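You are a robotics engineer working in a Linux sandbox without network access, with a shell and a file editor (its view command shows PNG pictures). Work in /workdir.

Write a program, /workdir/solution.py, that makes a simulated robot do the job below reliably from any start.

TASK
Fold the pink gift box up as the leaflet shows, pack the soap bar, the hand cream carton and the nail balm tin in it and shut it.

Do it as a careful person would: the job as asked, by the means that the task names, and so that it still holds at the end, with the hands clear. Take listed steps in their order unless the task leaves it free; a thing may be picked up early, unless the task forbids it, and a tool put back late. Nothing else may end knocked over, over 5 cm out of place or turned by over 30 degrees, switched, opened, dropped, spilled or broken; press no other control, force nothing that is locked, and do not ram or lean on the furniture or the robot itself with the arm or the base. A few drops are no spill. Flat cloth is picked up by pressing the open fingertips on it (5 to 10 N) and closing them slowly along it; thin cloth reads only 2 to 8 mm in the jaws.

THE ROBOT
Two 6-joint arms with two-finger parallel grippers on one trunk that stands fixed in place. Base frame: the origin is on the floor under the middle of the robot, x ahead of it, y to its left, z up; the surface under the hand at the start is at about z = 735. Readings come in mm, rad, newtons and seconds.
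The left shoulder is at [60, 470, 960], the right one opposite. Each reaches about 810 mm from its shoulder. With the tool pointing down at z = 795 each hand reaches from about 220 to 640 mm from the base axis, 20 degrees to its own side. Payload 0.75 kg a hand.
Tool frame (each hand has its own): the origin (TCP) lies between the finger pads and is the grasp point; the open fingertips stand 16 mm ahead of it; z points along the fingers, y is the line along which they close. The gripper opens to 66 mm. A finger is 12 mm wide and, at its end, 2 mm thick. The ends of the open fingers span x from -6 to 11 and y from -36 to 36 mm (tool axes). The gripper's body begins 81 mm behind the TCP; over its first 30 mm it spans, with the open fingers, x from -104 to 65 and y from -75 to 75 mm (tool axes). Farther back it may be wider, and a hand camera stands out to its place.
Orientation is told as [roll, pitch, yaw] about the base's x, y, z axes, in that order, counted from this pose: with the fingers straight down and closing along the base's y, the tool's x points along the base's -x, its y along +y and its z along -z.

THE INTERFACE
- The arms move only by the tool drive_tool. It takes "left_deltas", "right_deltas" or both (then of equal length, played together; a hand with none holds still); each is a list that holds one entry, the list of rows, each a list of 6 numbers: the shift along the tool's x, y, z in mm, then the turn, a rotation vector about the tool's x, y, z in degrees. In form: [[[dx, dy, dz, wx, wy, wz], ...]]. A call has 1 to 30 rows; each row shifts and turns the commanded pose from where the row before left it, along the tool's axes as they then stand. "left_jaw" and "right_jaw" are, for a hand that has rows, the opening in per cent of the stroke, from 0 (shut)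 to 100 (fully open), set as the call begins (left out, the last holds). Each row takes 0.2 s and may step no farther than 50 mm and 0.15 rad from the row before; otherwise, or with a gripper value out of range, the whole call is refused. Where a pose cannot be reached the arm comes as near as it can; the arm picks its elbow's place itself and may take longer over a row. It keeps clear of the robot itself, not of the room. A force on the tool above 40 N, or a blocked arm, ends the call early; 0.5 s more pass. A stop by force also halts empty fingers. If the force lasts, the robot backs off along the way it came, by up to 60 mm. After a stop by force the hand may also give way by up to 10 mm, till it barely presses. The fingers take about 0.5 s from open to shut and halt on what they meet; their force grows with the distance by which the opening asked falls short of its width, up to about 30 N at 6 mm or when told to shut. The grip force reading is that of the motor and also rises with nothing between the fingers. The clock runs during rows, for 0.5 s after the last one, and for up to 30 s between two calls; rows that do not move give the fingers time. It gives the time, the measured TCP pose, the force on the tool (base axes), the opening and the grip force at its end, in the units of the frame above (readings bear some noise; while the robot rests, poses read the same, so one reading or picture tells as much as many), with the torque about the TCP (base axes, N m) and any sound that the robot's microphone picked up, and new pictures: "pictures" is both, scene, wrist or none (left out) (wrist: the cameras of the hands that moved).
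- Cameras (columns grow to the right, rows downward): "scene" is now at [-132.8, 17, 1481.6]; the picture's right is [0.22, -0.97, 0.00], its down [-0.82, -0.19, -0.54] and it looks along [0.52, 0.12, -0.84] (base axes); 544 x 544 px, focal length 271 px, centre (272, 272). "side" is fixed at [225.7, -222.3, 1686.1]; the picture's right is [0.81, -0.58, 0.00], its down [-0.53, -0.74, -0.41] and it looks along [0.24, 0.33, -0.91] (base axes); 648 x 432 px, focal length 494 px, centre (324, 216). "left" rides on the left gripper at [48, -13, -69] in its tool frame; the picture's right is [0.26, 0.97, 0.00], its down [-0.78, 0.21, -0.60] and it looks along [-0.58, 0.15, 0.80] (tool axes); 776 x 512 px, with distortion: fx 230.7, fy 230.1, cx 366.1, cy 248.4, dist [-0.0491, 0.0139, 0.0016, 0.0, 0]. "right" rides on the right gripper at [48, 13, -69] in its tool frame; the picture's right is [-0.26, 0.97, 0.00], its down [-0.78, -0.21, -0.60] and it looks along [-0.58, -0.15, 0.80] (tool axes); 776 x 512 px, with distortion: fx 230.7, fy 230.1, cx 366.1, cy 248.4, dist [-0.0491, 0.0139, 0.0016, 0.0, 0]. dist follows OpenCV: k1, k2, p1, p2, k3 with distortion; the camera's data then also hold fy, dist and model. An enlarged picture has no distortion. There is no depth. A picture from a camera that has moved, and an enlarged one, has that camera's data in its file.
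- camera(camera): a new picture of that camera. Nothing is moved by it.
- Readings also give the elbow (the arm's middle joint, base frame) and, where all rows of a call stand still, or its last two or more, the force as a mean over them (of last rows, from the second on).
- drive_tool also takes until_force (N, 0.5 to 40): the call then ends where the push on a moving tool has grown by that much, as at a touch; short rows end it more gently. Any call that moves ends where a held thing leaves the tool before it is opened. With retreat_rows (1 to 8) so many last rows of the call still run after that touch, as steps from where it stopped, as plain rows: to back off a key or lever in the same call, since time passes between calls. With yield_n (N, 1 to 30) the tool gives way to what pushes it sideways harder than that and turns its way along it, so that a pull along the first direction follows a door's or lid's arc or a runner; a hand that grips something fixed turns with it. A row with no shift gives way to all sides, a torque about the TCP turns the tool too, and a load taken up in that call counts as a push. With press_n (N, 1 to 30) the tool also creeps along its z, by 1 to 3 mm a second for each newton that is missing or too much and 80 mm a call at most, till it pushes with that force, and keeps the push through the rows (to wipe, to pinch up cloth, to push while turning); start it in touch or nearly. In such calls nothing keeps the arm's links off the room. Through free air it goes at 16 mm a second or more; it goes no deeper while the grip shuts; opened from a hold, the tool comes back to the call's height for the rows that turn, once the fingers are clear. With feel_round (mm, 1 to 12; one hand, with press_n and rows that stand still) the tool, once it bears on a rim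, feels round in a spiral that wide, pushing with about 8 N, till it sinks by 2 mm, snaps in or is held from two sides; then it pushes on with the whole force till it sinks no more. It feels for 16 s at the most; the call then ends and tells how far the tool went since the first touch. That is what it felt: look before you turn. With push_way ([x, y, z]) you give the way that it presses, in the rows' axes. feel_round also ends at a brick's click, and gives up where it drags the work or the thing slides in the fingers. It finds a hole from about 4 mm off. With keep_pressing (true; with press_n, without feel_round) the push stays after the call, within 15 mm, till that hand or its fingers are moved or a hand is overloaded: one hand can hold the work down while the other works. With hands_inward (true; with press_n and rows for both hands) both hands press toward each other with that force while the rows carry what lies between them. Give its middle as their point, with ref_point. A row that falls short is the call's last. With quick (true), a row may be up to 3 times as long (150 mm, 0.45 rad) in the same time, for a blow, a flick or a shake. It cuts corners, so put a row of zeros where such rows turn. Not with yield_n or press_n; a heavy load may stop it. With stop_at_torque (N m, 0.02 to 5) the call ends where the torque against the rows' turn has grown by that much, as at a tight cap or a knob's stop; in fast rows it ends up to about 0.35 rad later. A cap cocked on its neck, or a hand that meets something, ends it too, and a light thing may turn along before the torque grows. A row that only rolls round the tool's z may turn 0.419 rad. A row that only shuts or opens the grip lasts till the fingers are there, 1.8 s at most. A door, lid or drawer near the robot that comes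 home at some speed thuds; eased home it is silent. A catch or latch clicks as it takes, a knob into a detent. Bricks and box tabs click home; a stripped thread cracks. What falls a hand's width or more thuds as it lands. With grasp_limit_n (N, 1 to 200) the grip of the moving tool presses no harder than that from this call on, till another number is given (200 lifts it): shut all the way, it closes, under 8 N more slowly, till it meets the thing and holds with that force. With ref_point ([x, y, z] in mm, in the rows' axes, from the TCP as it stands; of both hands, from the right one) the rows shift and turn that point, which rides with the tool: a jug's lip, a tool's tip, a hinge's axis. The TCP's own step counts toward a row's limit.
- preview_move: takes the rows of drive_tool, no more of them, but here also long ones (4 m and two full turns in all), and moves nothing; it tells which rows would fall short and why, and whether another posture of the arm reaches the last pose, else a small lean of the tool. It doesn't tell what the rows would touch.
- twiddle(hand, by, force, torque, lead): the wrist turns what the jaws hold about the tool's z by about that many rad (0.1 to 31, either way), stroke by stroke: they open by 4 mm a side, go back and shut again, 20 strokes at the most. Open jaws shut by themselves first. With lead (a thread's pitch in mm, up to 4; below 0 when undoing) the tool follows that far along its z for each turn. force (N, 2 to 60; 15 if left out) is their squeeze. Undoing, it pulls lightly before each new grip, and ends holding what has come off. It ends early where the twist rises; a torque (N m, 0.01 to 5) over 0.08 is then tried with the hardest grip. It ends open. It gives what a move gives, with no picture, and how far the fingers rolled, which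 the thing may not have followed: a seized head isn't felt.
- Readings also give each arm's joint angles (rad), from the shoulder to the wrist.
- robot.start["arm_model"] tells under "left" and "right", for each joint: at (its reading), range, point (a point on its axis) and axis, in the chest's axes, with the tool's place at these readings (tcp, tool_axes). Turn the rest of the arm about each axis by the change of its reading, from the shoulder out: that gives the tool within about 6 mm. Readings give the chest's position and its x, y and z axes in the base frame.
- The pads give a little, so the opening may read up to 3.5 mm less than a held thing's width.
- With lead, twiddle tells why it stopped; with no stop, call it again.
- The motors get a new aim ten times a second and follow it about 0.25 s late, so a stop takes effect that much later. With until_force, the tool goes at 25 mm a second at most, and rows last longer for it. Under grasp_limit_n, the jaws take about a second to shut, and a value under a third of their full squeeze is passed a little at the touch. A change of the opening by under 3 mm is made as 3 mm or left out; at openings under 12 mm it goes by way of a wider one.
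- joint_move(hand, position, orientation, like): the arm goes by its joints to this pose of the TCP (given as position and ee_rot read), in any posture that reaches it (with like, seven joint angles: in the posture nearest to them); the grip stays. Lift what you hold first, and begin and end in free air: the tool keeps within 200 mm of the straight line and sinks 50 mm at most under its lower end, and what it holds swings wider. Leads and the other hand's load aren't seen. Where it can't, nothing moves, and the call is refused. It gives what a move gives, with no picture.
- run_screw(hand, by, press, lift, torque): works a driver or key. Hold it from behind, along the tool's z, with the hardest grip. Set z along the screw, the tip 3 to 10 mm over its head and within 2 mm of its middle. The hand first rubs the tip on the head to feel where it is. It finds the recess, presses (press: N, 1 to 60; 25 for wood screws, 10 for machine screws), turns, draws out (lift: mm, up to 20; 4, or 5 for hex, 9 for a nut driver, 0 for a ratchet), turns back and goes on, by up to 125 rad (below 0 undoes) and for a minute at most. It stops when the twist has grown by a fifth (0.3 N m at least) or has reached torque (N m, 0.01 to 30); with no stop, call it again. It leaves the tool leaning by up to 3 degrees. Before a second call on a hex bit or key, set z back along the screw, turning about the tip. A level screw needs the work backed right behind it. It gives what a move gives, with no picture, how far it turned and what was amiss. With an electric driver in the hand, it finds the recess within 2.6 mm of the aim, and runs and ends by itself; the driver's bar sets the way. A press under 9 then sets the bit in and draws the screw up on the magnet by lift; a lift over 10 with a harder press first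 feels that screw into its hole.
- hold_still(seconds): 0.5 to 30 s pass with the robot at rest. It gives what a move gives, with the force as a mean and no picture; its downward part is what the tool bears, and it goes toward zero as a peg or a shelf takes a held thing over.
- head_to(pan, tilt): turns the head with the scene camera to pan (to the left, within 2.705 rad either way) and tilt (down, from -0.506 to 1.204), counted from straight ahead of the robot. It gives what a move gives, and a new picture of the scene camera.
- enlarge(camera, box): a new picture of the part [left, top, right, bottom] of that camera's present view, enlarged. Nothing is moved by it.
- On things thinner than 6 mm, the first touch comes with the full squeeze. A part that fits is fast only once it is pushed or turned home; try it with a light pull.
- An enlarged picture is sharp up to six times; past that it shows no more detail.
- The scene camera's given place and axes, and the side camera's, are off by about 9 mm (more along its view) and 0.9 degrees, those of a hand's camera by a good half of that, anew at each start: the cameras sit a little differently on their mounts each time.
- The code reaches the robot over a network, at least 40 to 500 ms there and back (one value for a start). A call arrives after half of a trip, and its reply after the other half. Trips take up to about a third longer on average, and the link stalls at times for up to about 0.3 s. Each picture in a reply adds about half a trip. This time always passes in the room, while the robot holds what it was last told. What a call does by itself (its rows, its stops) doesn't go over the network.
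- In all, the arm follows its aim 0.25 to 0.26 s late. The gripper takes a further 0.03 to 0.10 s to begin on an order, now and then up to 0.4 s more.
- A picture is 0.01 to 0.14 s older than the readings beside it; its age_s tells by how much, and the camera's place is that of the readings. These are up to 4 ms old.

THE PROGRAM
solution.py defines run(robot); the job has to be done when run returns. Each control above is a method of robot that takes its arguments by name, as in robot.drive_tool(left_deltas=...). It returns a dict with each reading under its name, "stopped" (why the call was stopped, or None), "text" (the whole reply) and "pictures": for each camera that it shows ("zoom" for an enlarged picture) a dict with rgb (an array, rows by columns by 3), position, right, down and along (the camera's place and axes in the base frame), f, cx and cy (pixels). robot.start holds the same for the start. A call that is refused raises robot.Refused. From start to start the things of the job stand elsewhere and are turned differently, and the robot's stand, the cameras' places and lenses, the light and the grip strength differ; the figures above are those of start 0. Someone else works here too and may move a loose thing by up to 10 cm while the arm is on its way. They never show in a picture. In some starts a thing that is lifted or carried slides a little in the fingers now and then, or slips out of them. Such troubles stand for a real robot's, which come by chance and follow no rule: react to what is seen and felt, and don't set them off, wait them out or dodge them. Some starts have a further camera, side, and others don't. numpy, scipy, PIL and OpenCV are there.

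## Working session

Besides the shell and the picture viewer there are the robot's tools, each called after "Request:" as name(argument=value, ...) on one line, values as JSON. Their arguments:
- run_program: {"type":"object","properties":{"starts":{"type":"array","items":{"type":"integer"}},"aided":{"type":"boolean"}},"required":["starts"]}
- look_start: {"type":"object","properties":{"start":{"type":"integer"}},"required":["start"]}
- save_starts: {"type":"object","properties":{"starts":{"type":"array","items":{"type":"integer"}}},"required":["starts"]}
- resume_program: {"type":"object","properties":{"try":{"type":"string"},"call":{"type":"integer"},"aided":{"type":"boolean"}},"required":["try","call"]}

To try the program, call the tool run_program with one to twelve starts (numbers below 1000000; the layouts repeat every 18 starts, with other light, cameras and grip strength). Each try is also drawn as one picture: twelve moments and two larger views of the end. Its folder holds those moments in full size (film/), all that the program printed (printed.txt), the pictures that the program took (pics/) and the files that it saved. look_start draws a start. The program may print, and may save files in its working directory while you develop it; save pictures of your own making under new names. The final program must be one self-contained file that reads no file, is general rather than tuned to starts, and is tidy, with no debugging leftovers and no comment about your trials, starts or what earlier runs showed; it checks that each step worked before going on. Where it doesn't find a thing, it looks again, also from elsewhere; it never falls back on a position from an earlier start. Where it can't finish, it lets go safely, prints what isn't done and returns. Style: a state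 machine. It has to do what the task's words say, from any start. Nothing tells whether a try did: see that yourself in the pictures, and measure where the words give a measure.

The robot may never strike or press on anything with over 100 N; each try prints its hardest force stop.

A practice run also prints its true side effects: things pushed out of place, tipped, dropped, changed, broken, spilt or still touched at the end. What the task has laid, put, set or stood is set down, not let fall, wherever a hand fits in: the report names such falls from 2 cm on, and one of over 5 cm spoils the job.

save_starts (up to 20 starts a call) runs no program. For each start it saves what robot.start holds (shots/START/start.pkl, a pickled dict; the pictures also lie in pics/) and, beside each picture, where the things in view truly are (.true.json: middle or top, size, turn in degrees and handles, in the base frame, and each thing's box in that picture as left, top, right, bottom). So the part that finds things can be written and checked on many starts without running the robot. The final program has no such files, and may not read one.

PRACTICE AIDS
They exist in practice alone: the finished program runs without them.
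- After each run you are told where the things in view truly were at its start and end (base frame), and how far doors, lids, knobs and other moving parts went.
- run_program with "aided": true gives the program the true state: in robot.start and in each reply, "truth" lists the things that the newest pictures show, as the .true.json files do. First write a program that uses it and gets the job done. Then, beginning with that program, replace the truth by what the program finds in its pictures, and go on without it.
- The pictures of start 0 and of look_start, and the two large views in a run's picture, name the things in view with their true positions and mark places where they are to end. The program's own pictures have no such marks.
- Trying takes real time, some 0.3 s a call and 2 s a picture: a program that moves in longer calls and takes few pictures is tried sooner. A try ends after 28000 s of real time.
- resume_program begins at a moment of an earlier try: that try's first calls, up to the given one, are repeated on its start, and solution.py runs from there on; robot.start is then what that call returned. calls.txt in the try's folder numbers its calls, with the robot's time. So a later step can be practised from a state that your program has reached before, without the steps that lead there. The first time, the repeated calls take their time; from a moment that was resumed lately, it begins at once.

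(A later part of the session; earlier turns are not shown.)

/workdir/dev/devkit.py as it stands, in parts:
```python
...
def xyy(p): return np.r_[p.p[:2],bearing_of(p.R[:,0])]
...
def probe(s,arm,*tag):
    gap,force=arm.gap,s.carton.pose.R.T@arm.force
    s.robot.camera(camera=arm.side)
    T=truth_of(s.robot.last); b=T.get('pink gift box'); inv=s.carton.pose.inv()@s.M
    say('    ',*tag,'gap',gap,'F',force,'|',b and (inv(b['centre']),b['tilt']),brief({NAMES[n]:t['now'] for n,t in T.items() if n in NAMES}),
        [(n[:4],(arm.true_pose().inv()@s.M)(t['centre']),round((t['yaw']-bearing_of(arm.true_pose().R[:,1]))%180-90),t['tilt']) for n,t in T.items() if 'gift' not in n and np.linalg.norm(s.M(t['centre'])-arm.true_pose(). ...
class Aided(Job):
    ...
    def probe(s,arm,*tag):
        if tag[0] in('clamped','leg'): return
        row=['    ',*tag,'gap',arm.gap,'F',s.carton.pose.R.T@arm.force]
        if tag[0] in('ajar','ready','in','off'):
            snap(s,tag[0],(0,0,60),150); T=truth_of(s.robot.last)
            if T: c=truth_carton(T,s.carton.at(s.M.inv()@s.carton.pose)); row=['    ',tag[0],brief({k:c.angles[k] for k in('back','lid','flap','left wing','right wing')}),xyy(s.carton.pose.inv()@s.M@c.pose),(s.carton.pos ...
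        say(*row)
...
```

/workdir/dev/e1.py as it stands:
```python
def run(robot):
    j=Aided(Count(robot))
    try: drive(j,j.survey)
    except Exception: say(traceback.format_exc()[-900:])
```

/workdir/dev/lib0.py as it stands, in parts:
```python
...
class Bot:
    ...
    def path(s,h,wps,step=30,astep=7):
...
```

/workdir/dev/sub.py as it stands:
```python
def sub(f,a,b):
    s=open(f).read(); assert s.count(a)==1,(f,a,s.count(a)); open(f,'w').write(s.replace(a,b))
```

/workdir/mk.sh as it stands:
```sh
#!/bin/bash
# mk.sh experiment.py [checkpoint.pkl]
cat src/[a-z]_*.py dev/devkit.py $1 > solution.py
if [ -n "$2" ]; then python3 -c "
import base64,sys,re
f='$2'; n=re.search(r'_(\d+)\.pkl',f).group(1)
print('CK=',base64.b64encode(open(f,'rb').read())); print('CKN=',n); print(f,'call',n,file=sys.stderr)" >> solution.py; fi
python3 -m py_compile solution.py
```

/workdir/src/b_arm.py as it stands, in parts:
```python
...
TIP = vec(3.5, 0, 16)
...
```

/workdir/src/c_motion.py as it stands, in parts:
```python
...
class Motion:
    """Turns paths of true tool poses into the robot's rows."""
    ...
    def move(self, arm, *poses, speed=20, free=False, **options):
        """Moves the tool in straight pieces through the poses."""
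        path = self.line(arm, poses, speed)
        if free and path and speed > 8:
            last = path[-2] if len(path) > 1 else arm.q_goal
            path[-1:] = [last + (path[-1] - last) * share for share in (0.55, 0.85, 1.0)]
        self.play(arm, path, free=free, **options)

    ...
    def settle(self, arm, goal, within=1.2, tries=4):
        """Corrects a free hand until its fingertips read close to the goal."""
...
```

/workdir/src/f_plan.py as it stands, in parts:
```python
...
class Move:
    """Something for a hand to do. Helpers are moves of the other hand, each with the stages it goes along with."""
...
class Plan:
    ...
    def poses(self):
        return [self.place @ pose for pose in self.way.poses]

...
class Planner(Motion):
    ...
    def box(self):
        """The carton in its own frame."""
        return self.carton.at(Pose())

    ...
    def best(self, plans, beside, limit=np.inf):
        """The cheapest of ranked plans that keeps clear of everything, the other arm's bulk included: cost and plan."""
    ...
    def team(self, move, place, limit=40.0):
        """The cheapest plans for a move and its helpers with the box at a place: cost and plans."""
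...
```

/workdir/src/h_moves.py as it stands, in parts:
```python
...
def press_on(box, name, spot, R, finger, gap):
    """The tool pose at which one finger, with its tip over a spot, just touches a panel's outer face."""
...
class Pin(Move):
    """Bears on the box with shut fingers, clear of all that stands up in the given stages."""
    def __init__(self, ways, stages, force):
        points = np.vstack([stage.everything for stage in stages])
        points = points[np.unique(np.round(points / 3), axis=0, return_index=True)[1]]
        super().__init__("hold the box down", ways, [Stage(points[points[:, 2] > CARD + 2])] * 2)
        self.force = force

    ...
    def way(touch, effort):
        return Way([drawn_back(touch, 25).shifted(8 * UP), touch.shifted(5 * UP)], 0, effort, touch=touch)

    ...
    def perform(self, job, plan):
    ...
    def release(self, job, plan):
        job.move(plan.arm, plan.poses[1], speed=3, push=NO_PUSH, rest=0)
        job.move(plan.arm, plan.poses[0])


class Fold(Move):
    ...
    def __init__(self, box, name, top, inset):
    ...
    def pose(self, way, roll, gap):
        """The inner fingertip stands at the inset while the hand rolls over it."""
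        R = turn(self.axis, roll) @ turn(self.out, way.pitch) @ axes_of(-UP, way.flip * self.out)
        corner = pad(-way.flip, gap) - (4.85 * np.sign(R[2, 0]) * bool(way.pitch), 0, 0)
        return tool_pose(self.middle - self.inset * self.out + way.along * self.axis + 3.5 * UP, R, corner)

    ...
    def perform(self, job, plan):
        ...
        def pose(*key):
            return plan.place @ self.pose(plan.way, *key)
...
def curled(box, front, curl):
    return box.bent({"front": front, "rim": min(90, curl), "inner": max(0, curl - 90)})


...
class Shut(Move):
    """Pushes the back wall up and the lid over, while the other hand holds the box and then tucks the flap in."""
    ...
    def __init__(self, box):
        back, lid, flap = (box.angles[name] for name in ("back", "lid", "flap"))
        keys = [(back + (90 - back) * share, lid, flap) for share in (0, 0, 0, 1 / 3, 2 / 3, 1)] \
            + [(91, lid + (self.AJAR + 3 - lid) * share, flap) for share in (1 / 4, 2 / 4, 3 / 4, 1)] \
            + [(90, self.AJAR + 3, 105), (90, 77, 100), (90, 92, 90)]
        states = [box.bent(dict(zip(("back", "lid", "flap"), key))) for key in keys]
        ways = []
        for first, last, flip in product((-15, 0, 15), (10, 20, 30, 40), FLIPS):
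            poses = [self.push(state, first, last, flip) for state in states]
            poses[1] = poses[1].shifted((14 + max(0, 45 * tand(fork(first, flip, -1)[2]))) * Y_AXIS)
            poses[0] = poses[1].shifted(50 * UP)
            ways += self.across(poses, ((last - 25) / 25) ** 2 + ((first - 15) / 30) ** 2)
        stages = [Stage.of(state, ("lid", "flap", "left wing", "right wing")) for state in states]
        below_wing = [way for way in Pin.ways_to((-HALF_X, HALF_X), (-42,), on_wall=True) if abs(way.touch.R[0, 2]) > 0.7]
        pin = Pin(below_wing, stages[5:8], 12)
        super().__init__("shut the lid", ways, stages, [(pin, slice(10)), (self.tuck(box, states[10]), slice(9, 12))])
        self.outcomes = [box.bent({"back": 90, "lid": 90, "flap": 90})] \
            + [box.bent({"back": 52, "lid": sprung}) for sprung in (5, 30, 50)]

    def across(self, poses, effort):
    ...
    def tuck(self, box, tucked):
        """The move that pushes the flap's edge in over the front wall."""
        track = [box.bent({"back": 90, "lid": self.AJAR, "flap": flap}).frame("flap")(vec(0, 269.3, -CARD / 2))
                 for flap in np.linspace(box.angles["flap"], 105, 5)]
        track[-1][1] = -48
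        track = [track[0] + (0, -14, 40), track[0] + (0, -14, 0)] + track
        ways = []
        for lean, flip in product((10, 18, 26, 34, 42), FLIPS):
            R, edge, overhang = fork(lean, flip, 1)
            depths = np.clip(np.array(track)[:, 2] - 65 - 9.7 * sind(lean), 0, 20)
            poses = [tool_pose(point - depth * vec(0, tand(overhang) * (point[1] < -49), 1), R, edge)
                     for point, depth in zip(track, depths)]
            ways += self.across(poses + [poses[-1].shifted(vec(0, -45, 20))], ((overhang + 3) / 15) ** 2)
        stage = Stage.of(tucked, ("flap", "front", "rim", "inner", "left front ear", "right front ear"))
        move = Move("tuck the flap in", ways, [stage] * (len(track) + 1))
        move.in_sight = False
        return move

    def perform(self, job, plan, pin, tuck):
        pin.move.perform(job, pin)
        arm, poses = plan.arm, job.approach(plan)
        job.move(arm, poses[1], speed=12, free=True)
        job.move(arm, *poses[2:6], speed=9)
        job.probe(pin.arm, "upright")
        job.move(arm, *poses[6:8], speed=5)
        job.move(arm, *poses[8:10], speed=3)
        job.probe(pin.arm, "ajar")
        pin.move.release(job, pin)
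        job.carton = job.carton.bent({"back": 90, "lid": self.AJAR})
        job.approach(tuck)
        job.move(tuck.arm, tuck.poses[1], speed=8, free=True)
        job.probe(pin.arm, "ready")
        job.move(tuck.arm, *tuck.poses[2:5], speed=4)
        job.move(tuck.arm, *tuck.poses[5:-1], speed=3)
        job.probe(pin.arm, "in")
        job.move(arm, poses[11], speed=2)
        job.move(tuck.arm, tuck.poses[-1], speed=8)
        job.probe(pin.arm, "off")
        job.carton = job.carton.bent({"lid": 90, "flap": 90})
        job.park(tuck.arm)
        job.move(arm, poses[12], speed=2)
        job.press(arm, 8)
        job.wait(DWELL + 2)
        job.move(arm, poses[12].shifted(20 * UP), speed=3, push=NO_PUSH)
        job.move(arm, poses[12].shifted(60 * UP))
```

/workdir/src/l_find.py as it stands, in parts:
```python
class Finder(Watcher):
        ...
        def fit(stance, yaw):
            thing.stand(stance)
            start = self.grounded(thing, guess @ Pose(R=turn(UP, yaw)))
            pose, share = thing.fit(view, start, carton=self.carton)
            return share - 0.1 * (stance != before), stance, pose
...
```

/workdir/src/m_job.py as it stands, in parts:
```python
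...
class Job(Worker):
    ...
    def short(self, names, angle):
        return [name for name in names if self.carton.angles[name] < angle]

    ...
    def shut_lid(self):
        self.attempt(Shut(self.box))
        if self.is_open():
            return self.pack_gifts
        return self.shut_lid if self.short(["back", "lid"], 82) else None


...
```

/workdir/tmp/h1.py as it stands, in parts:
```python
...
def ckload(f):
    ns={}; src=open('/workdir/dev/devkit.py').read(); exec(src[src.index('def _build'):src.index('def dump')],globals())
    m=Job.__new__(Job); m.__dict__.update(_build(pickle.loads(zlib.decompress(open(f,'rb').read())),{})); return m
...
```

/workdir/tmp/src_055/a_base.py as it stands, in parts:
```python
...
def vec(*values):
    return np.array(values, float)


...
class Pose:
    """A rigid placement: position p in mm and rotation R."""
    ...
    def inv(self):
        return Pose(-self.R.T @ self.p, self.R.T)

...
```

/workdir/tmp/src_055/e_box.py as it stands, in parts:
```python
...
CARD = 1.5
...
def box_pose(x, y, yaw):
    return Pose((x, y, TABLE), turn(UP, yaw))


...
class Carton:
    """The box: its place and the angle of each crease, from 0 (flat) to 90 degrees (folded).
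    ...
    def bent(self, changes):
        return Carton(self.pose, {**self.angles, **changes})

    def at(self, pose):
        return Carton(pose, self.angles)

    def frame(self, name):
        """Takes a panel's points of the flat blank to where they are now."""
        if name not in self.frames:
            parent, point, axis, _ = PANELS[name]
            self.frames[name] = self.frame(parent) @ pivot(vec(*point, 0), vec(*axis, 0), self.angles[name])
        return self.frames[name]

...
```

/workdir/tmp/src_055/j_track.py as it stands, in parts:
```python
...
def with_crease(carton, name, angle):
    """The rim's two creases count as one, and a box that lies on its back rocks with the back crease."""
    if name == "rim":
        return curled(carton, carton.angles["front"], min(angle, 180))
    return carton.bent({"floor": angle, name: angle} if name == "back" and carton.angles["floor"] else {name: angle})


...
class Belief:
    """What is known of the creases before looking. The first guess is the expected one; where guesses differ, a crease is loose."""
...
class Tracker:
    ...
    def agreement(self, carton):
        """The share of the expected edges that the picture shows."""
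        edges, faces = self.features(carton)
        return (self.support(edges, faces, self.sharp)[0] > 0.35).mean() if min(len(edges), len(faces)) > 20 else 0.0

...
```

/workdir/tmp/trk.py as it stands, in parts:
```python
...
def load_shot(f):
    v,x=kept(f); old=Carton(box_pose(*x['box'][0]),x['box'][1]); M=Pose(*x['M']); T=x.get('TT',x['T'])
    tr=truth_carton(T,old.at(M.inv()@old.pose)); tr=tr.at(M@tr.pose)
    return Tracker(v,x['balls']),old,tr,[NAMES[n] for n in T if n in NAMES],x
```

```bash
cd /workdir; cat runs/069_start47/out.txt | cut -c1-220; tail -22 runs/066_start55/out.txt | cut -c1-200;  grep -hE "^     (ajar|ready|in|off) " runs/066_start{41,50,53,58,62,63}/out.txt
```

```text
fold the back wall costs 4.4
   443 t=0 cpu=0 fold the back wall left 4.4 {} [ 86 -15  37] [-0.  0.]
     clamped 449 [1.4 1.4 0.4] gap 0.9 F [ 0.3  0.1 -0.5] | (array([ 0.3, -0.7,  1. ]), 0) fro=90 rim=89 inn=90 lef=90 lbe=88 rig=90 rbe=88 []
     leg 454 [-1.4 -1.9  2.3] gap 0.9 F [ 3.3 -0.2 -2.7] | (array([-1.2, 52.8, 62. ]), 86) fro=90 rim=89 inn=90 bac=84 lid=2 lef=90 lbe=89 rig=90 rbe=89 []
     leg 457 [0.4 0.8 1.1] gap 0.9 F [ 1.2 -0.4 -1.4] | (array([-0.2, 13.4, 41. ]), 42) fro=90 rim=89 inn=90 bac=42 lef=90 lbe=87 rig=90 rbe=87 []
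  -> moved [ 0.2 -1.3 -0. ] 0.81 flo=41 bac=41 | err [ 0.5  0.7 -0.1] 
shut the lid costs 4.1
   901 t=2123 cpu=131 shut the lid left 1.4 {} [  0 211  70] [ 0.  -0.3]
   901 t=2123 cpu=131 hold the box down right 2.2 {} [ 75 -40  60] [-0.8  0.4]
   901 t=2123 cpu=131 tuck the flap in right 2.0 {} [  0 -86  68] [0.  0.6]
     upright gap 0.0 F [-1.5 -2.2 19.6]
     ajar bac=90 lid=55 fla=67 lw=96 rw=95 [-1.3 -1.9  0.3] [ 75.  -40.6  56.5]
     ready bac=90 lid=58 fla=67 lw=95 rw=94 [-0.5 -2.8  0.3] [  3.3 -85.7  66.9]
     in bac=90 lid=56 fla=94 lw=95 rw=94 [-0.5 -3.   0.3] [  1.  -57.2  58.2]
     off bac=90 lid=72 fla=9 lw=96 rw=94 [ 0.  -3.1  0.1] [  0.7 -96.6  88.1]
  -> moved [ 2.1 -1.7  0.3] 0.85 bac=80 lid=53 fla=26 | err [1.2 1.4 0. ] fla=4
shut the lid costs inf
TROUBLE 937 no hand can shut the lid
  -> moved [-0.  -0.  -0.1] 0.87  | err [ 1.1  1.4 -0. ] fla=4
shut the lid costs inf
TROUBLE 938 no hand can shut the lid
  -> moved [0. 0. 0.] 0.88  | err [ 1.2  1.4 -0. ] fla=4
shut the lid costs inf
TROUBLE 939 no hand can shut the lid
  -> moved [-0.  0. -0.] 0.87  | err [ 1.2  1.4 -0. ] fla=4
shut the lid costs inf
TROUBLE 940 no hand can shut the lid
GIVING UP in shut_lid
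     ajar bac=90 lid=56 fla=66 lw=95 rw=98 [-1.2 -1.9  0.7] [ 76.  -43.2  54.5]
     ready bac=90 lid=57 fla=66 lw=95 rw=97 [-1.4 -4.   0.3] [  2.5 -88.7  71.2]
     in bac=90 lid=54 fla=108 lw=95 rw=97 [-1.4 -4.   0.1] [ -0.3 -54.   64.6]
     off bac=90 lid=74 fla=100 lw=95 rw=97 [-0.9 -4.3  0.5] [ -2.9 -94.6  91.4]
     ajar bac=90 lid=60 fla=66 lw=100 rw=96 [ 1.3 -1.2 -0.2] [-75.8 -33.1  49.7]
     ready bac=90 lid=60 fla=67 lw=93 rw=96 [ 5.3 -8.   3.7] [-19.7 -89.7  70. ]
     in bac=90 lid=58 fla=115 lw=93 rw=96 [ 4.2 -7.2  2.6] [-21.8 -55.4  63.3]
     off bac=90 lid=80 fla=98 lw=93 rw=96 [ 2.6 -3.8  0.2] [-21.  -97.1  89.1]
     ajar bac=90 lid=55 fla=68 lw=96 rw=96 [-0.3 -1.3 -0.1] [ 75.2 -38.6  57.1]
     ready bac=90 lid=57 fla=68 lw=96 rw=96 [ 0.2 -3.3  0.2] [ 21.6 -91.6  63.2]
     in bac=90 lid=56 fla=101 lw=96 rw=96 [ 0.6 -3.  -0.1] [ 18.7 -56.9  58.8]
     off bac=90 lid=76 fla=99 lw=96 rw=96 [ 0.5 -3.1  0.3] [ 21.  -97.   87.3]
     ajar bac=90 lid=56 fla=66 lw=96 rw=99 [-0.9 -1.6  0.2] [ 74.9 -45.3  52.3]
     ready bac=90 lid=57 fla=66 lw=96 rw=96 [-1.1 -2.8  0.1] [ 20.4 -89.3  70.5]
     in bac=90 lid=54 fla=99 lw=96 rw=96 [-0.6 -3.1 -0.2] [ 20.9 -57.3  59.3]
     off bac=90 lid=74 fla=100 lw=96 rw=96 [-0.2 -3.4  0.4] [ 21.1 -97.   88.9]
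     ajar bac=90 lid=55 fla=66 lw=94 rw=95 [-0.5 -1.9  0.3] [ 77.4 -39.3  56.6]
     ready bac=90 lid=58 fla=66 lw=94 rw=95 [-0.  -3.2 -0.2] [ 21.3 -88.2  66.8]
     in bac=90 lid=56 fla=98 lw=94 rw=95 [-0.5 -2.7  0.4] [ 19.9 -58.   57.3]
     off bac=90 lid=74 fla=100 lw=94 rw=95 [ 0.4 -2.2  0. ] [ 20.1 -95.9  93.1]
     ajar bac=90 lid=58 fla=65 lw=96 rw=98 [-1.7 -2.   0.1] [ 74.8 -44.5  55.5]
     ready bac=90 lid=60 fla=65 lw=96 rw=97 [-1.5 -3.4  0. ] [ 21.8 -91.5  71.3]
     in bac=90 lid=59 fla=109 lw=96 rw=97 [-1.  -3.3 -0.1] [ 18.7 -54.3  63.4]
     off bac=90 lid=79 fla=98 lw=96 rw=97 [-1.2 -3.4  0.3] [ 20.5 -96.1  89.1]
```

```bash
cd /workdir && python3 - <<'EOF'
import sys; sys.path.insert(0,'dev')
from sub import sub
f='src/h_moves.py'
sub(f,'''        pin = Pin(below_wing, stages[5:8], 12)
        super().__init__("shut the lid", ways, stages, [(pin, slice(10)), (self.tuck(box, states[10]), slice(9, 12))])
''','''        pins = [(Pin(below_wing, stages[5:8], 12), slice(10))] if back + lid < 112 else []
        super().__init__("shut the lid", ways, stages, [(self.tuck(box, states[10]), slice(9, 12))] + pins)
''')
sub(f,'''            + [box.bent({"back": 52, "lid": sprung}) for sprung in (5, 30, 50)]
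''','''            + [box.bent({"back": 52, "lid": sprung}) for sprung in (5, 30)] + [box.bent({"back": 80, "lid": 53, "flap": 40})]
''')
sub(f,'''        """The move that pushes the flap's edge in over the front wall."""
        track = [box.bent({"back": 90, "lid": self.AJAR, "flap": flap}).frame("flap")(vec(0, 269.3, -CARD / 2))
                 for flap in np.linspace(box.angles["flap"], 105, 5)]
''','''        """The move that pushes the flap's edge in over the front wall. A flap that stands out is pressed down first."""
        ajar, first = box.bent({"back": 90, "lid": self.AJAR}), box.angles["flap"]
        presses = np.linspace(first - 25, 76, 7) if first < 55 else []
        track = [ajar.bent({"flap": flap}).frame("flap")(vec(0, 269.3, -CARD / 2))
                 for flap in np.linspace(84 if first < 55 else first, 105, 5)]
''')
sub(f,'''                     for point, depth in zip(track, depths)]
''','''                     for point, depth in zip(track, depths)]
            poses[:2] = [press_on(ajar.bent({"flap": flap}), "flap", (flip * self.GAP / 2, 260), R, 1, self.GAP)
                         for flap in presses] or poses[:2]
''')
sub(f,'''        move = Move("tuck the flap in", ways, [stage] * (len(track) + 1))''','''        move = Move("tuck the flap in", ways, [stage] * len(ways[0].poses))''')
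sub(f,'''    def perform(self, job, plan, pin, tuck):
        pin.move.perform(job, pin)
''','''    def perform(self, job, plan, tuck, pin=None):
        if pin:
            pin.move.perform(job, pin)
''')
sub(f,'''        job.probe(pin.arm, "upright")
''','')
sub(f,'''        job.probe(pin.arm, "ajar")
        pin.move.release(job, pin)
''','''        job.probe(tuck.arm, "ajar")
        if pin:
            pin.move.release(job, pin)
''')
sub(f,'''        job.probe(pin.arm, "ready")
        job.move(tuck.arm, *tuck.poses[2:5], speed=4)
        job.move(tuck.arm, *tuck.poses[5:-1], speed=3)
        job.probe(pin.arm, "in")
''','''        job.probe(tuck.arm, "ready")
        for stretch in (tuck.poses[2:-3], tuck.poses[-3:-1]):
            job.move(tuck.arm, *stretch, speed=4)
            job.settle(tuck.arm, stretch[-1], 1.5, 3)
        job.probe(tuck.arm, "in")
''')
sub(f,'''        job.probe(pin.arm, "off")''','''        job.probe(tuck.arm, "off")''')
sub('src/j_track.py','''        return curled(carton, carton.angles["front"], min(angle, 180))
''','''        return curled(carton, carton.angles["front"], min(angle, 180))
    angle = min(angle, 90) if name == "back" else angle
''')
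EOF
cat tmp/trk.py | head -30; cat > tmp/x6.py <<'EOF'
from h1 import *
from trk import load_shot
Motion.say=lambda *a:None
for n in (901,937):
    j=ckload(f'/workdir/runs/066_start55/ck_shut_lid_{n}.pkl'); m=Shut(j.box); c,ps=j.team(m,j.carton.pose); print(n,c)
    for p in ps: print(p.move.what,p.arm.side,p.cost,p.way.poses[1].R[:,2]); print(np.array([q(TIP)[1:] for q in p.way.poses]).T)
EOF
cd tmp; python3 x6.py
```

```text
import sys,time; sys.path.insert(0,'/workdir/tmp')
from env import *
src=open('/workdir/dev/devkit.py').read()
for nm,end in (('NAMES=','\ndef xyy'),('def brief','\nclass Count'),('def truth_carton','\ndef truth_of')): a=src.index(nm); exec(src[a:src.index(end,a)])
def draw(t,c,im=None,col=(255,0,0)):
    im=t.view.rgb[...,::-1].copy() if im is None else im; e,f=t.features(c); l=t.support(e,f,t.sharp)[0][0]
    for p,s in zip(t.view.project(e[:,0]),l): cv2.circle(im,tuple(np.int32((p-.5)*16)),12,(0,160,0) if s>.35 else col,-1,cv2.LINE_AA,4)
    return im
def load_shot(f):
    v,x=kept(f); old=Carton(box_pose(*x['box'][0]),x['box'][1]); M=Pose(*x['M']); T=x.get('TT',x['T'])
    tr=truth_carton(T,old.at(M.inv()@old.pose)); tr=tr.at(M@tr.pose)
    return Tracker(v,x['balls']),old,tr,[NAMES[n] for n in T if n in NAMES],x
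901 4.0940700356597866
shut the lid left 0.8017094482444549 [ 0.  -0.3 -1. ]
[[211.4 211.4 197.4 156.9 101.5  64.2  48.1  34.8  23.4  15.7  17.   11.4   9.4]
 [120.   70.   70.   93.7 101.5 102.8 101.8  96.8  88.3  78.5  79.1  66.9  55. ]]
tuck the flap in right 1.9399929344448832 [ 0.   0.6 -0.8]
[[-86.2 -86.4 -72.4 -69.3 -65.  -59.6 -52.  -97. ]
 [106.9  67.7  67.7  67.7  67.7  67.7  67.7  87.7]]
hold the box down right 1.200701464239768 [-0.8  0.4 -0.5]
[[-50.9 -40.1]
 [ 75.6  60.1]]
937 1.7277054468547268
shut the lid left 0.5412715494647892 [ 0.  -0.6 -0.8]
[[ 49.1  49.1  35.1  29.9  24.7  20.1  17.9  17.1  16.4  15.7  17.   11.4   9.4]
 [139.3  89.3  89.3  87.5  85.5  83.5  81.8  80.7  79.6  78.5  79.1  66.9  55. ]]
tuck the flap in right 1.7741894556305786 [ 0.   0.6 -0.8]
[[-62.5 -67.2 -70.1 -71.  -69.7 -66.4 -62.2 -65.9 -63.2 -60.2 -56.9 -52.  -97. ]
 [137.6 130.5 122.4 113.7 104.9  96.7  90.6  67.7  67.7  67.7  67.7  67.7  87.7]]
```

```bash
cd /workdir && cat > tmp/x7.py <<'EOF'
from h1 import *
from trk import load_shot,brief
for d in sorted(glob.glob('/workdir/runs/06[0-6]_start*')):
    fs=sorted(glob.glob(d+'/look_*.pkl'))
    for f in fs[-5:]:
        t,old,tr,names,x=load_shot(f)
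        if x.get('what')!='shut the lid' or len(x['guesses'])<3: continue
        last=Carton(box_pose(*x['guesses'][-1][0]),x['guesses'][-1][1]); box=last.at(Pose())
        gs=[o.at(last.pose) for o in [box.bent({"back": 90, "lid": 90, "flap": 90})]+[box.bent({"back": 52, "lid": s}) for s in (5, 30)] + [box.bent({"back": 80, "lid": 53, "flap": 40})]]+[last]
        b=Belief(gs); best=t.best([t.fit(g,b) for g in gs],b)
        print(f[-25:],'%.2f'%t.agreement(best),[round(best.angles[k]) for k in('back','lid','flap')],[round(tr.angles[k]) for k in('back','lid','flap')],xyy(tr.pose.inv()@best.pose))
EOF
cd tmp; python3 x7.py
```

```text
060_start36/look_0822.pkl 0.82 [86, 95, 85] [88, 90, 90] [ 2.3  0.3 -0.4]
060_start37/look_1013.pkl 0.84 [21, 77, 69] [21, 78, 68] [0.8 1.  0.3]
060_start39/look_0878.pkl 0.83 [89, 91, 90] [88, 93, 90] [ 0.5  3.3 -0.2]
060_start46/look_0822.pkl 0.83 [90, 92, 71] [88, 90, 90] [ 0.9  6.6 -0.4]
060_start52/look_0980.pkl 0.74 [90, 90, 72] [88, 92, 87] [1.2 4.8 0.2]
060_start60/look_0903.pkl 0.76 [87, 95, 90] [88, 93, 90] [ 0.8  1.9 -0.2]
066_start41/look_0940.pkl 0.89 [88, 92, 90] [88, 93, 90] [ 1.1  3.  -0.5]
066_start50/look_0831.pkl 0.85 [86, 94, 90] [88, 90, 90] [-1.6  0.8  0.6]
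066_start53/look_0987.pkl 0.77 [87, 95, 90] [88, 93, 87] [-0.2  1.7  0.1]
066_start55/look_0937.pkl 0.85 [80, 53, 26] [82, 53, 22] [1.2 1.4 0. ]
066_start58/look_0960.pkl 0.79 [86, 95, 90] [88, 93, 90] [ 0.8  1.4 -0.1]
066_start62/look_0881.pkl 0.80 [86, 95, 90] [88, 93, 87] [1.2 1.6 0.3]
066_start63/look_0906.pkl 0.78 [86, 95, 90] [88, 93, 90] [ 1.1  1.  -0.3]
```

```bash
cd /workdir && python3 - <<'EOF'
import sys; sys.path.insert(0,'dev')
from sub import sub
sub('src/m_job.py','''        return self.shut_lid if self.short(["back", "lid"], 82) else None''','''        return self.shut_lid if self.carton.angles["back"] + self.carton.angles["lid"] < 170 else None''')
EOF
./mk.sh dev/e1.py
```

```text
(no output)
```

Request:
run_program(starts=[67,70,71,72,73,74,75,76,77,78,79,80], aided=true)

```text
start 67: the program ran to its end; ended at 2399 s after 1207 calls; force stops 0; side effects: none; picture: runs/070_start67/film.png
truly, at the start (base frame, mm): pink gift box middle [274.0, 149.0, 736.0], turned -81.0 degrees; soap bar middle [547.0, -81.0, 750.0], turned 82.0 degrees; pink gift box inside top [275.0, 149.0, 737.0], turned -81.0 degrees; hand cream carton middle [526.0, 16.0, 751.0], turned 164.0 degrees; nail balm tin middle [460.0, -58.0, 749.0], turned 76.0 degrees; pink gift box back wall middle [359.0, 163.0, 736.0], turned to -0.0 degrees (shut 90.0, open 0.0); pink gift box lid middle [440.0, 177.0, 736.0], turned to 0.0 degrees (shut 90.0, open 0.0); pink gift box left back ear middle [340.0, 273.0, 736.0], turned to -0.0 degrees (shut 90.0, open 0.0); pink gift box left lid wing middle [426.0, 278.0, 736.0], turned to -0.0 degrees (shut 90.0, open 0.0); pink gift box right back ear middle [376.0, 53.0, 736.0], turned to -0.0 degrees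 (shut 90.0, open 0.0); pink gift box right lid wing middle [460.0, 77.0, 736.0], turned to -0.1 degrees (shut 90.0, open 0.0); pink gift box lid flap middle [516.0, 189.0, 736.0], turned to 0.0 degrees (shut 90.0, open 0.0); pink gift box left side middle [256.0, 260.0, 736.0], turned to -0.0 degrees (shut 90.0, open 0.0); pink gift box right side middle [293.0, 38.0, 736.0], turned to 0.0 degrees (shut 90.0, open 0.0); pink gift box front wall middle [190.0, 135.0, 736.0], turned to 0.0 degrees (shut 90.0, open 0.0); pink gift box left front ear middle [171.0, 245.0, 736.0], turned to 0.0 degrees (shut 90.0, open 0.0)
truly, at the end (base frame, mm): pink gift box middle [334.0, 148.0, 736.0], turned -59.0 degrees; soap bar middle [317.0, 184.0, 747.0], turned 126.0 degrees; pink gift box inside top [335.0, 149.0, 737.0], turned -59.0 degrees; hand cream carton middle [347.0, 142.0, 747.0], turned 40.0 degrees; nail balm tin middle [364.0, 106.0, 746.0], turned 161.0 degrees; pink gift box left back ear middle [354.0, 227.0, 762.0], turned to 89.5 degrees (shut 90.0, open 0.0); pink gift box left lid wing middle [295.0, 218.0, 768.0], turned to 96.0 degrees (shut 90.0, open 0.0); pink gift box left side middle [290.0, 222.0, 762.0], turned to 89.9 degrees (shut 90.0, open 0.0); gift box leaflet middle [611.0, 423.0, 868.0], turned -39.0 degrees; pink gift box lid middle [339.0, 151.0, 788.0], turned to 92.6 degrees (shut 90.0, open 0.0); pink gift box back wall middle [386.0, 179.0, 762.0], turned to 87.7 degrees (shut 90.0, open 0.0); pink gift box left front ear middle [256.0, 167.0, 762.0], turned to 89.6 degrees (shut 90.0, open 0.0); pink gift box wall top middle [285.0, 118.0, 788.0], turned to 89.7 degrees (shut 90.0, open 0.0); pink gift box lid flap middle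 [290.0, 122.0, 765.0], turned to 87.2 degrees (shut 90.0, open 0.0); pink gift box front wall middle [283.0, 117.0, 762.0], turned to 89.5 degrees (shut 90.0, open 0.0); pink gift box right back ear middle [413.0, 127.0, 762.0], turned to 89.5 degrees (shut 90.0, open 0.0)
truly, parts that move: pink gift box back wall turns from 90 (shut) to 0 (open) degrees: -0 at the start, -1.4 to 90.5 on the way, 87.7 at the end; pink gift box lid turns from 90 (shut) to 0 (open) degrees: 0 at the start, -0.3 to 92.7 on the way, 92.6 at the end; pink gift box left back ear turns from 90 (shut) to 0 (open) degrees: -0 at the start, -6.4 to 148.4 on the way, 89.5 at the end; pink gift box left lid wing turns from 90 (shut) to 0 (open) degrees: -0 at the start, -0 to 160.8 on the way, 96 at the end; pink gift box right back ear turns from 90 (shut) to 0 (open) degrees: -0 at the start, -11.8 to 149.3 on the way, 89.5 at the end; pink gift box right lid wing turns from 90 (shut) to 0 (open) degrees: -0.1 at the start, -1.2 to 161.5 on the way, 96.5 at the end; pink gift box lid flap turns from 90 (shut) to 0 (open) degrees: 0 at the start, 0 to 115.4 on the way, 87.2 at the end; pink gift box left side turns from 90 (shut) to 0 (open) degrees: -0 at the start, -0 to 143 on the way, 89.9 at the end

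start 70: the program ran to its end; ended at 2032 s after 1040 calls; force stops 0; side effects: none; picture: runs/070_start70/film.png
truly, at the start (base frame, mm): pink gift box middle [316.0, 256.0, 736.0], turned -66.0 degrees; soap bar middle [522.0, 39.0, 749.0], turned -71.0 degrees; pink gift box inside top [317.0, 256.0, 737.0], turned -66.0 degrees; hand cream carton middle [585.0, -36.0, 749.0], turned 11.0 degrees; nail balm tin middle [609.0, 59.0, 748.0], turned -77.0 degrees; pink gift box right front ear middle [282.0, 119.0, 736.0], turned to -0.0 degrees (shut 90.0, open 0.0); pink gift box right side middle [361.0, 153.0, 736.0], turned to -0.0 degrees (shut 90.0, open 0.0); pink gift box back wall middle [394.0, 290.0, 736.0], turned to -0.0 degrees (shut 90.0, open 0.0); pink gift box left back ear middle [349.0, 392.0, 736.0], turned to 0.0 degrees (shut 90.0, open 0.0); pink gift box left side middle [271.0, 358.0, 736.0], turned to -0.0 degrees (shut 90.0, open 0.0); pink gift box lid middle [470.0, 323.0, 736.0], turned to -0.0 degrees (shut 90.0, open 0.0); gift goods tray middle [573.0, 14.0, 739.0], turned -77.0 degrees; pink gift box front wall middle [237.0, 221.0, 736.0], turned to -0.0 degrees (shut 90.0, open 0.0); pink gift box right back ear middle [439.0, 188.0, 736.0], turned to 0.0 degrees (shut 90.0, open 0.0); pink gift box left lid wing middle [432.0, 418.0, 736.0], turned to 0.0 degrees (shut 90.0, open 0.0); pink gift box wall top middle [211.0, 210.0, 736.0], turned to -0.0 degrees (shut 90.0, open 0.0)
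truly, at the end (base frame, mm): pink gift box middle [336.0, 107.0, 736.0], turned -44.0 degrees; soap bar middle [310.0, 137.0, 747.0], turned -44.0 degrees; pink gift box inside top [337.0, 108.0, 737.0], turned -44.0 degrees; hand cream carton middle [345.0, 101.0, 747.0], turned 45.0 degrees; nail balm tin middle [380.0, 69.0, 746.0], turned -78.0 degrees; pink gift box left back ear middle [334.0, 189.0, 762.0], turned to 89.5 degrees (shut 90.0, open 0.0); gift box leaflet middle [601.0, 528.0, 868.0], turned -40.0 degrees; pink gift box left lid wing middle [280.0, 164.0, 768.0], turned to 96.7 degrees (shut 90.0, open 0.0); pink gift box left side middle [274.0, 167.0, 762.0], turned to 90.0 degrees (shut 90.0, open 0.0); pink gift box back wall middle [378.0, 151.0, 762.0], turned to 87.7 degrees (shut 90.0, open 0.0); pink gift box lid middle [340.0, 111.0, 788.0], turned to 92.7 degrees (shut 90.0, open 0.0); pink gift box left front ear middle [256.0, 105.0, 762.0], turned to 89.6 degrees (shut 90.0, open 0.0); pink gift box right back ear middle [418.0, 108.0, 762.0], turned to 89.5 degrees (shut 90.0, open 0.0); pink gift box wall top middle [296.0, 66.0, 788.0], turned to 90.1 degrees (shut 90.0, open 0.0); pink gift box lid flap middle [301.0, 70.0, 765.0], turned to 87.2 degrees (shut 90.0, open 0.0); pink gift box inner wall middle [298.0, 68.0, 762.0], turned to 89.1 degrees (shut 90.0, open 0.0)
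truly, parts that move: pink gift box right front ear turns from 90 (shut) to 0 (open) degrees: -0 at the start, -7.9 to 147.9 on the way, 89.6 at the end; pink gift box right side turns from 90 (shut) to 0 (open) degrees: -0 at the start, -0 to 144.2 on the way, 90.1 at the end; pink gift box back wall turns from 90 (shut) to 0 (open) degrees: -0 at the start, -1.3 to 90.5 on the way, 87.7 at the end; pink gift box left back ear turns from 90 (shut) to 0 (open) degrees: 0 at the start, -19.1 to 148.3 on the way, 89.5 at the end; pink gift box left side turns from 90 (shut) to 0 (open) degrees: -0 at the start, -0 to 147.7 on the way, 90 at the end; pink gift box lid turns from 90 (shut) to 0 (open) degrees: -0 at the start, -0.5 to 92.7 on the way, 92.7 at the end; pink gift box front wall turns from 90 (shut) to 0 (open) degrees: -0 at the start, -0.3 to 90.6 on the way, 89.5 at the end; pink gift box right back ear turns from 90 (shut) to 0 (open) degrees: 0 at the start, -8.1 to 148.1 on the way, 89.5 at the end

start 71: the program ran to its end; ended at 2135 s after 1149 calls; force stops 0; side effects: none; picture: runs/070_start71/film.png
truly, at the start (base frame, mm): pink gift box middle [334.0, 167.0, 736.0], turned -51.0 degrees; soap bar middle [587.0, -135.0, 749.0], turned 80.0 degrees; pink gift box inside top [335.0, 168.0, 737.0], turned -51.0 degrees; hand cream carton middle [569.0, -38.0, 749.0], turned 162.0 degrees; nail balm tin middle [501.0, -109.0, 748.0], turned 74.0 degrees; pink gift box back wall middle [401.0, 221.0, 736.0], turned to -0.0 degrees (shut 90.0, open 0.0); pink gift box lid middle [465.0, 272.0, 736.0], turned to -0.0 degrees (shut 90.0, open 0.0); pink gift box right back ear middle [471.0, 133.0, 736.0], turned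 to 0.0 degrees (shut 90.0, open 0.0); pink gift box left back ear middle [330.0, 307.0, 736.0], turned to 0.0 degrees (shut 90.0, open 0.0); pink gift box right lid wing middle [531.0, 195.0, 736.0], turned to 0.0 degrees (shut 90.0, open 0.0); pink gift box left lid wing middle [403.0, 354.0, 736.0], turned to 0.0 degrees (shut 90.0, open 0.0); pink gift box lid flap middle [525.0, 321.0, 736.0], turned to -0.0 degrees (shut 90.0, open 0.0); pink gift box right side middle [405.0, 80.0, 736.0], turned to -0.0 degrees (shut 90.0, open 0.0); pink gift box left side middle [264.0, 254.0, 736.0], turned to -0.0 degrees (shut 90.0, open 0.0); gift box leaflet middle [621.0, 389.0, 868.0], turned -51.0 degrees; pink gift box front wall middle [268.0, 113.0, 736.0], turned to -0.0 degrees (shut 90.0, open 0.0)
truly, at the end (base frame, mm): pink gift box middle [338.0, 138.0, 736.0], turned -43.0 degrees; soap bar middle [309.0, 167.0, 747.0], turned 137.0 degrees; pink gift box inside top [339.0, 139.0, 737.0], turned -43.0 degrees; hand cream carton middle [346.0, 135.0, 747.0], turned 48.0 degrees; nail balm tin middle [375.0, 103.0, 746.0], turned -180.0 degrees; pink gift box left back ear middle [335.0, 220.0, 762.0], turned to 89.5 degrees (shut 90.0, open 0.0); pink gift box left lid wing middle [281.0, 195.0, 768.0], turned to 96.7 degrees (shut 90.0, open 0.0); pink gift box left side middle [275.0, 197.0, 762.0], turned to 89.9 degrees (shut 90.0, open 0.0); pink gift box back wall middle [379.0, 182.0, 762.0], turned to 87.7 degrees (shut 90.0, open 0.0); gift box leaflet middle [622.0, 390.0, 868.0], turned -51.0 degrees; pink gift box lid middle [342.0, 142.0, 788.0], turned to 92.6 degrees (shut 90.0, open 0.0); pink gift box left front ear middle [257.0,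 135.0, 762.0], turned to 89.6 degrees (shut 90.0, open 0.0); pink gift box right back ear middle [420.0, 140.0, 762.0], turned to 89.5 degrees (shut 90.0, open 0.0); pink gift box wall top middle [299.0, 96.0, 788.0], turned to 88.1 degrees (shut 90.0, open 0.0); pink gift box lid flap middle [303.0, 101.0, 765.0], turned to 87.2 degrees (shut 90.0, open 0.0); pink gift box inner wall middle [301.0, 98.0, 763.0], turned to 91.1 degrees (shut 90.0, open 0.0)
truly, parts that move: pink gift box back wall turns from 90 (shut) to 0 (open) degrees: -0 at the start, -4.1 to 90.5 on the way, 87.7 at the end; pink gift box lid turns from 90 (shut) to 0 (open) degrees: -0 at the start, -0.3 to 92.7 on the way, 92.6 at the end; pink gift box right back ear turns from 90 (shut) to 0 (open) degrees: 0 at the start, -9.7 to 148.5 on the way, 89.5 at the end; pink gift box left back ear turns from 90 (shut) to 0 (open) degrees: 0 at the start, -29.4 to 147.7 on the way, 89.5 at the end; pink gift box right lid wing turns from 90 (shut) to 0 (open) degrees: 0 at the start, 0 to 157.3 on the way, 93.8 at the end; pink gift box left lid wing turns from 90 (shut) to 0 (open) degrees: 0 at the start, 0 to 161.9 on the way, 96.7 at the end; pink gift box lid flap turns from 90 (shut) to 0 (open) degrees: -0 at the start, -0 to 119.6 on the way, 87.2 at the end; pink gift box right side turns from 90 (shut) to 0 (open) degrees: -0 at the start, -0 to 145.5 on the way, 89.5 at the end

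start 72: the program ran to its end; ended at 2002 s after 942 calls; force stops 0; side effects: none; picture: runs/070_start72/film.png
truly, at the start (base frame, mm): pink gift box middle [323.0, 90.0, 736.0], turned -52.0 degrees; soap bar middle [606.0, -127.0, 749.0], turned 80.0 degrees; pink gift box inside top [323.0, 91.0, 737.0], turned -52.0 degrees; hand cream carton middle [586.0, -31.0, 749.0], turned 162.0 degrees; nail balm tin middle [519.0, -103.0, 748.0], turned 74.0 degrees; pink gift box left back ear middle [322.0, 230.0, 736.0], turned to 0.0 degrees (shut 90.0, open 0.0); pink gift box back wall middle [390.0, 142.0, 736.0], turned to -0.0 degrees (shut 90.0, open 0.0); pink gift box left lid wing middle [396.0, 275.0, 736.0], turned to 0.0 degrees (shut 90.0, open 0.0); pink gift box lid middle [455.0, 192.0, 736.0], turned to -0.0 degrees (shut 90.0, open 0.0); pink gift box right front ear middle [322.0, -51.0, 736.0], turned to -0.0 degrees (shut 90.0, open 0.0); pink gift box left side middle [254.0, 179.0, 736.0], turned to -0.0 degrees (shut 90.0, open 0.0); pink gift box lid flap middle [517.0, 240.0, 736.0], turned to -0.0 degrees (shut 90.0, open 0.0); pink gift box right back ear middle [458.0, 53.0, 736.0], turned to 0.0 degrees (shut 90.0, open 0.0); pink gift box right side middle [391.0, 1.0, 736.0], turned to -0.0 degrees (shut 90.0, open 0.0); pink gift box right lid wing middle [520.0, 114.0, 736.0], turned to 0.0 degrees (shut 90.0, open 0.0); pink gift box left front ear middle [186.0, 126.0, 736.0], turned to -0.0 degrees (shut 90.0, open 0.0)
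truly, at the end (base frame, mm): pink gift box middle [343.0, 77.0, 736.0], turned -43.0 degrees; soap bar middle [315.0, 103.0, 747.0], turned 138.0 degrees; pink gift box inside top [344.0, 78.0, 737.0], turned -43.0 degrees; hand cream carton middle [350.0, 69.0, 747.0], turned -133.0 degrees; nail balm tin middle [382.0, 40.0, 746.0], turned 169.0 degrees; pink gift box left back ear middle [340.0, 159.0, 762.0], turned to 89.5 degrees (shut 90.0, open 0.0); pink gift box left lid wing middle [285.0, 135.0, 768.0], turned to 93.3 degrees (shut 90.0, open 0.0); pink gift box left side middle [280.0, 137.0, 762.0], turned to 90.1 degrees (shut 90.0, open 0.0); pink gift box back wall middle [385.0, 122.0, 762.0], turned to 87.7 degrees (shut 90.0, open 0.0); pink gift box lid middle [347.0, 82.0, 788.0], turned to 92.7 degrees (shut 90.0, open 0.0); pink gift box left front ear middle [262.0, 75.0, 762.0], turned to 89.6 degrees (shut 90.0, open 0.0); pink gift box right back ear middle [425.0, 79.0, 762.0], turned to 89.5 degrees (shut 90.0, open 0.0); gift box leaflet middle [712.0, 292.0, 868.0], turned -67.0 degrees; pink gift box wall top middle [303.0, 36.0, 788.0], turned to 87.7 degrees (shut 90.0, open 0.0); pink gift box lid flap middle [308.0, 40.0, 765.0], turned to 87.2 degrees (shut 90.0, open 0.0); pink gift box inner wall middle [305.0, 38.0, 763.0], turned to 91.5 degrees (shut 90.0, open 0.0)
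truly, parts that move: pink gift box left back ear turns from 90 (shut) to 0 (open) degrees: 0 at the start, -27.7 to 147.4 on the way, 89.5 at the end; pink gift box back wall turns from 90 (shut) to 0 (open) degrees: -0 at the start, -1.8 to 90.5 on the way, 87.7 at the end; pink gift box left lid wing turns from 90 (shut) to 0 (open) degrees: 0 at the start, 0 to 156.5 on the way, 93.3 at the end; pink gift box lid turns from 90 (shut) to 0 (open) degrees: -0 at the start, -0.2 to 92.7 on the way, 92.7 at the end; pink gift box right front ear turns from 90 (shut) to 0 (open) degrees: -0 at the start, -13.8 to 147.4 on the way, 89.6 at the end; pink gift box left side turns from 90 (shut) to 0 (open) degrees: -0 at the start, -0 to 149.5 on the way, 90.1 at the end; pink gift box lid flap turns from 90 (shut) to 0 (open) degrees: -0 at the start, -0 to 117.3 on the way, 87.2 at the end; pink gift box right back ear turns from 90 (shut) to 0 (open) degrees: 0 at the start, -14 to 148.7 on the way, 89.5 at the end

start 73: the program ran to its end; ended at 2460 s after 1122 calls; force stops 0; side effects: none; picture: runs/070_start73/film.png
truly, at the start (base frame, mm): pink gift box middle [359.0, 99.0, 736.0], turned -65.0 degrees; soap bar middle [534.0, -245.0, 749.0], turned -14.0 degrees; pink gift box inside top [360.0, 100.0, 737.0], turned -65.0 degrees; hand cream carton middle [632.0, -233.0, 749.0], turned 68.0 degrees; nail balm tin middle [565.0, -161.0, 748.0], turned -20.0 degrees; pink gift box back wall middle [437.0, 135.0, 736.0], turned to -0.0 degrees (shut 90.0, open 0.0); pink gift box right side middle [406.0, -3.0, 736.0], turned to -0.0 degrees (shut 90.0, open 0.0); pink gift box right back ear middle [483.0, 33.0, 736.0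], turned to 0.0 degrees (shut 90.0, open 0.0); pink gift box left side middle [312.0, 201.0, 736.0], turned to -0.0 degrees (shut 90.0, open 0.0); pink gift box left back ear middle [389.0, 236.0, 736.0], turned to 0.0 degrees (shut 90.0, open 0.0); pink gift box lid middle [511.0, 170.0, 736.0], turned to -0.0 degrees (shut 90.0, open 0.0); pink gift box front wall middle [281.0, 63.0, 736.0], turned to -0.0 degrees (shut 90.0, open 0.0); pink gift box wall top middle [256.0, 51.0, 736.0], turned to -0.0 degrees (shut 90.0, open 0.0); pink gift box right lid wing middle [557.0, 79.0, 736.0], turned to 0.0 degrees (shut 90.0, open 0.0); pink gift box left lid wing middle [471.0, 263.0, 736.0], turned to 0.0 degrees (shut 90.0, open 0.0); pink gift box right front ear middle [328.0, -39.0, 736.0], turned to -0.0 degrees (shut 90.0, open 0.0)
truly, at the end (base frame, mm): pink gift box middle [389.0, 113.0, 736.0], turned -44.0 degrees; soap bar middle [359.0, 144.0, 747.0], turned -45.0 degrees; pink gift box inside top [390.0, 114.0, 737.0], turned -44.0 degrees; hand cream carton middle [399.0, 108.0, 747.0], turned 46.0 degrees; nail balm tin middle [425.0, 80.0, 746.0], turned 81.0 degrees; pink gift box left lid wing middle [335.0, 174.0, 809.0], turned to 94.6 degrees (shut 90.0, open 0.0); pink gift box left back ear middle [386.0, 195.0, 762.0], turned to 89.3 degrees (shut 90.0, open 0.0); pink gift box left side middle [326.0, 172.0, 762.0], turned to 89.6 degrees (shut 90.0, open 0.0); pink gift box lid middle [403.0, 128.0, 822.0], turned to 58.6 degrees (shut 90.0, open 0.0); pink gift box lid flap middle [363.0, 86.0, 873.0], turned to -13.0 degrees (shut 90.0, open 0.0); pink gift box back wall middle [432.0, 158.0, 762.0], turned to 83.5 degrees (shut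 90.0, open 0.0); pink gift box left front ear middle [308.0, 111.0, 762.0], turned to 89.6 degrees (shut 90.0, open 0.0); pink gift box wall top middle [349.0, 71.0, 788.0], turned to 89.8 degrees (shut 90.0, open 0.0); pink gift box right back ear middle [471.0, 114.0, 762.0], turned to 89.3 degrees (shut 90.0, open 0.0); pink gift box inner wall middle [351.0, 73.0, 762.0], turned to 89.4 degrees (shut 90.0, open 0.0); gift goods tray middle [583.0, -215.0, 739.0], turned -20.0 degrees
truly, parts that move: pink gift box back wall turns from 90 (shut) to 0 (open) degrees: -0 at the start, -3.6 to 90.5 on the way, 83.5 at the end; pink gift box right side turns from 90 (shut) to 0 (open) degrees: -0 at the start, -0 to 148.3 on the way, 89.6 at the end; pink gift box right back ear turns from 90 (shut) to 0 (open) degrees: 0 at the start, -18 to 148.5 on the way, 89.3 at the end; pink gift box left side turns from 90 (shut) to 0 (open) degrees: -0 at the start, -0 to 147.9 on the way, 89.6 at the end; pink gift box left back ear turns from 90 (shut) to 0 (open) degrees: 0 at the start, -24.7 to 148.4 on the way, 89.3 at the end; pink gift box lid turns from 90 (shut) to 0 (open) degrees: -0 at the start, -0.1 to 95.3 on the way, 58.6 at the end; pink gift box front wall turns from 90 (shut) to 0 (open) degrees: -0 at the start, -0 to 90.5 on the way, 89.5 at the end; pink gift box wall top turns from 90 (shut) to 0 (open) degrees: -0 at the start, -0.2 to 102.6 on the way, 89.8 at the end

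start 74: the program ran to its end; ended at 2000 s after 983 calls; force stops 0; side effects: none; picture: runs/070_start74/film.png
truly, at the start (base frame, mm): pink gift box middle [312.0, 28.0, 736.0], turned -80.0 degrees; soap bar middle [482.0, -274.0, 749.0], turned 122.0 degrees; pink gift box inside top [313.0, 28.0, 737.0], turned -80.0 degrees; hand cream carton middle [402.0, -215.0, 749.0], turned -156.0 degrees; nail balm tin middle [401.0, -314.0, 748.0], turned 116.0 degrees; pink gift box back wall middle [396.0, 43.0, 736.0], turned to -0.0 degrees (shut 90.0, open 0.0); gift goods tray middle [426.0, -262.0, 739.0], turned 116.0 degrees; pink gift box right side middle [332.0, -82.0, 736.0], turned to -0.0 degrees (shut 90.0, open 0.0); pink gift box right back ear middle [415.0, -67.0, 736.0], turned to 0.0 degrees (shut 90.0, open 0.0); pink gift box left side middle [291.0, 138.0, 736.0], turned to -0.0 degrees (shut 90.0, open 0.0); pink gift box left back ear middle [375.0, 153.0, 736.0], turned to 0.0 degrees (shut 90.0, open 0.0); pink gift box front wall middle [227.0, 12.0, 736.0], turned to -0.0 degrees (shut 90.0, open 0.0); pink gift box lid middle [477.0, 58.0, 736.0], turned to -0.0 degrees (shut 90.0, open 0.0); pink gift box wall top middle [199.0, 7.0, 736.0], turned to -0.0 degrees (shut 90.0, open 0.0); pink gift box right lid wing middle [498.0, -41.0, 736.0], turned to 0.0 degrees (shut 90.0, open 0.0); pink gift box left lid wing middle [461.0, 159.0, 736.0], turned to 0.0 degrees (shut 90.0, open 0.0)
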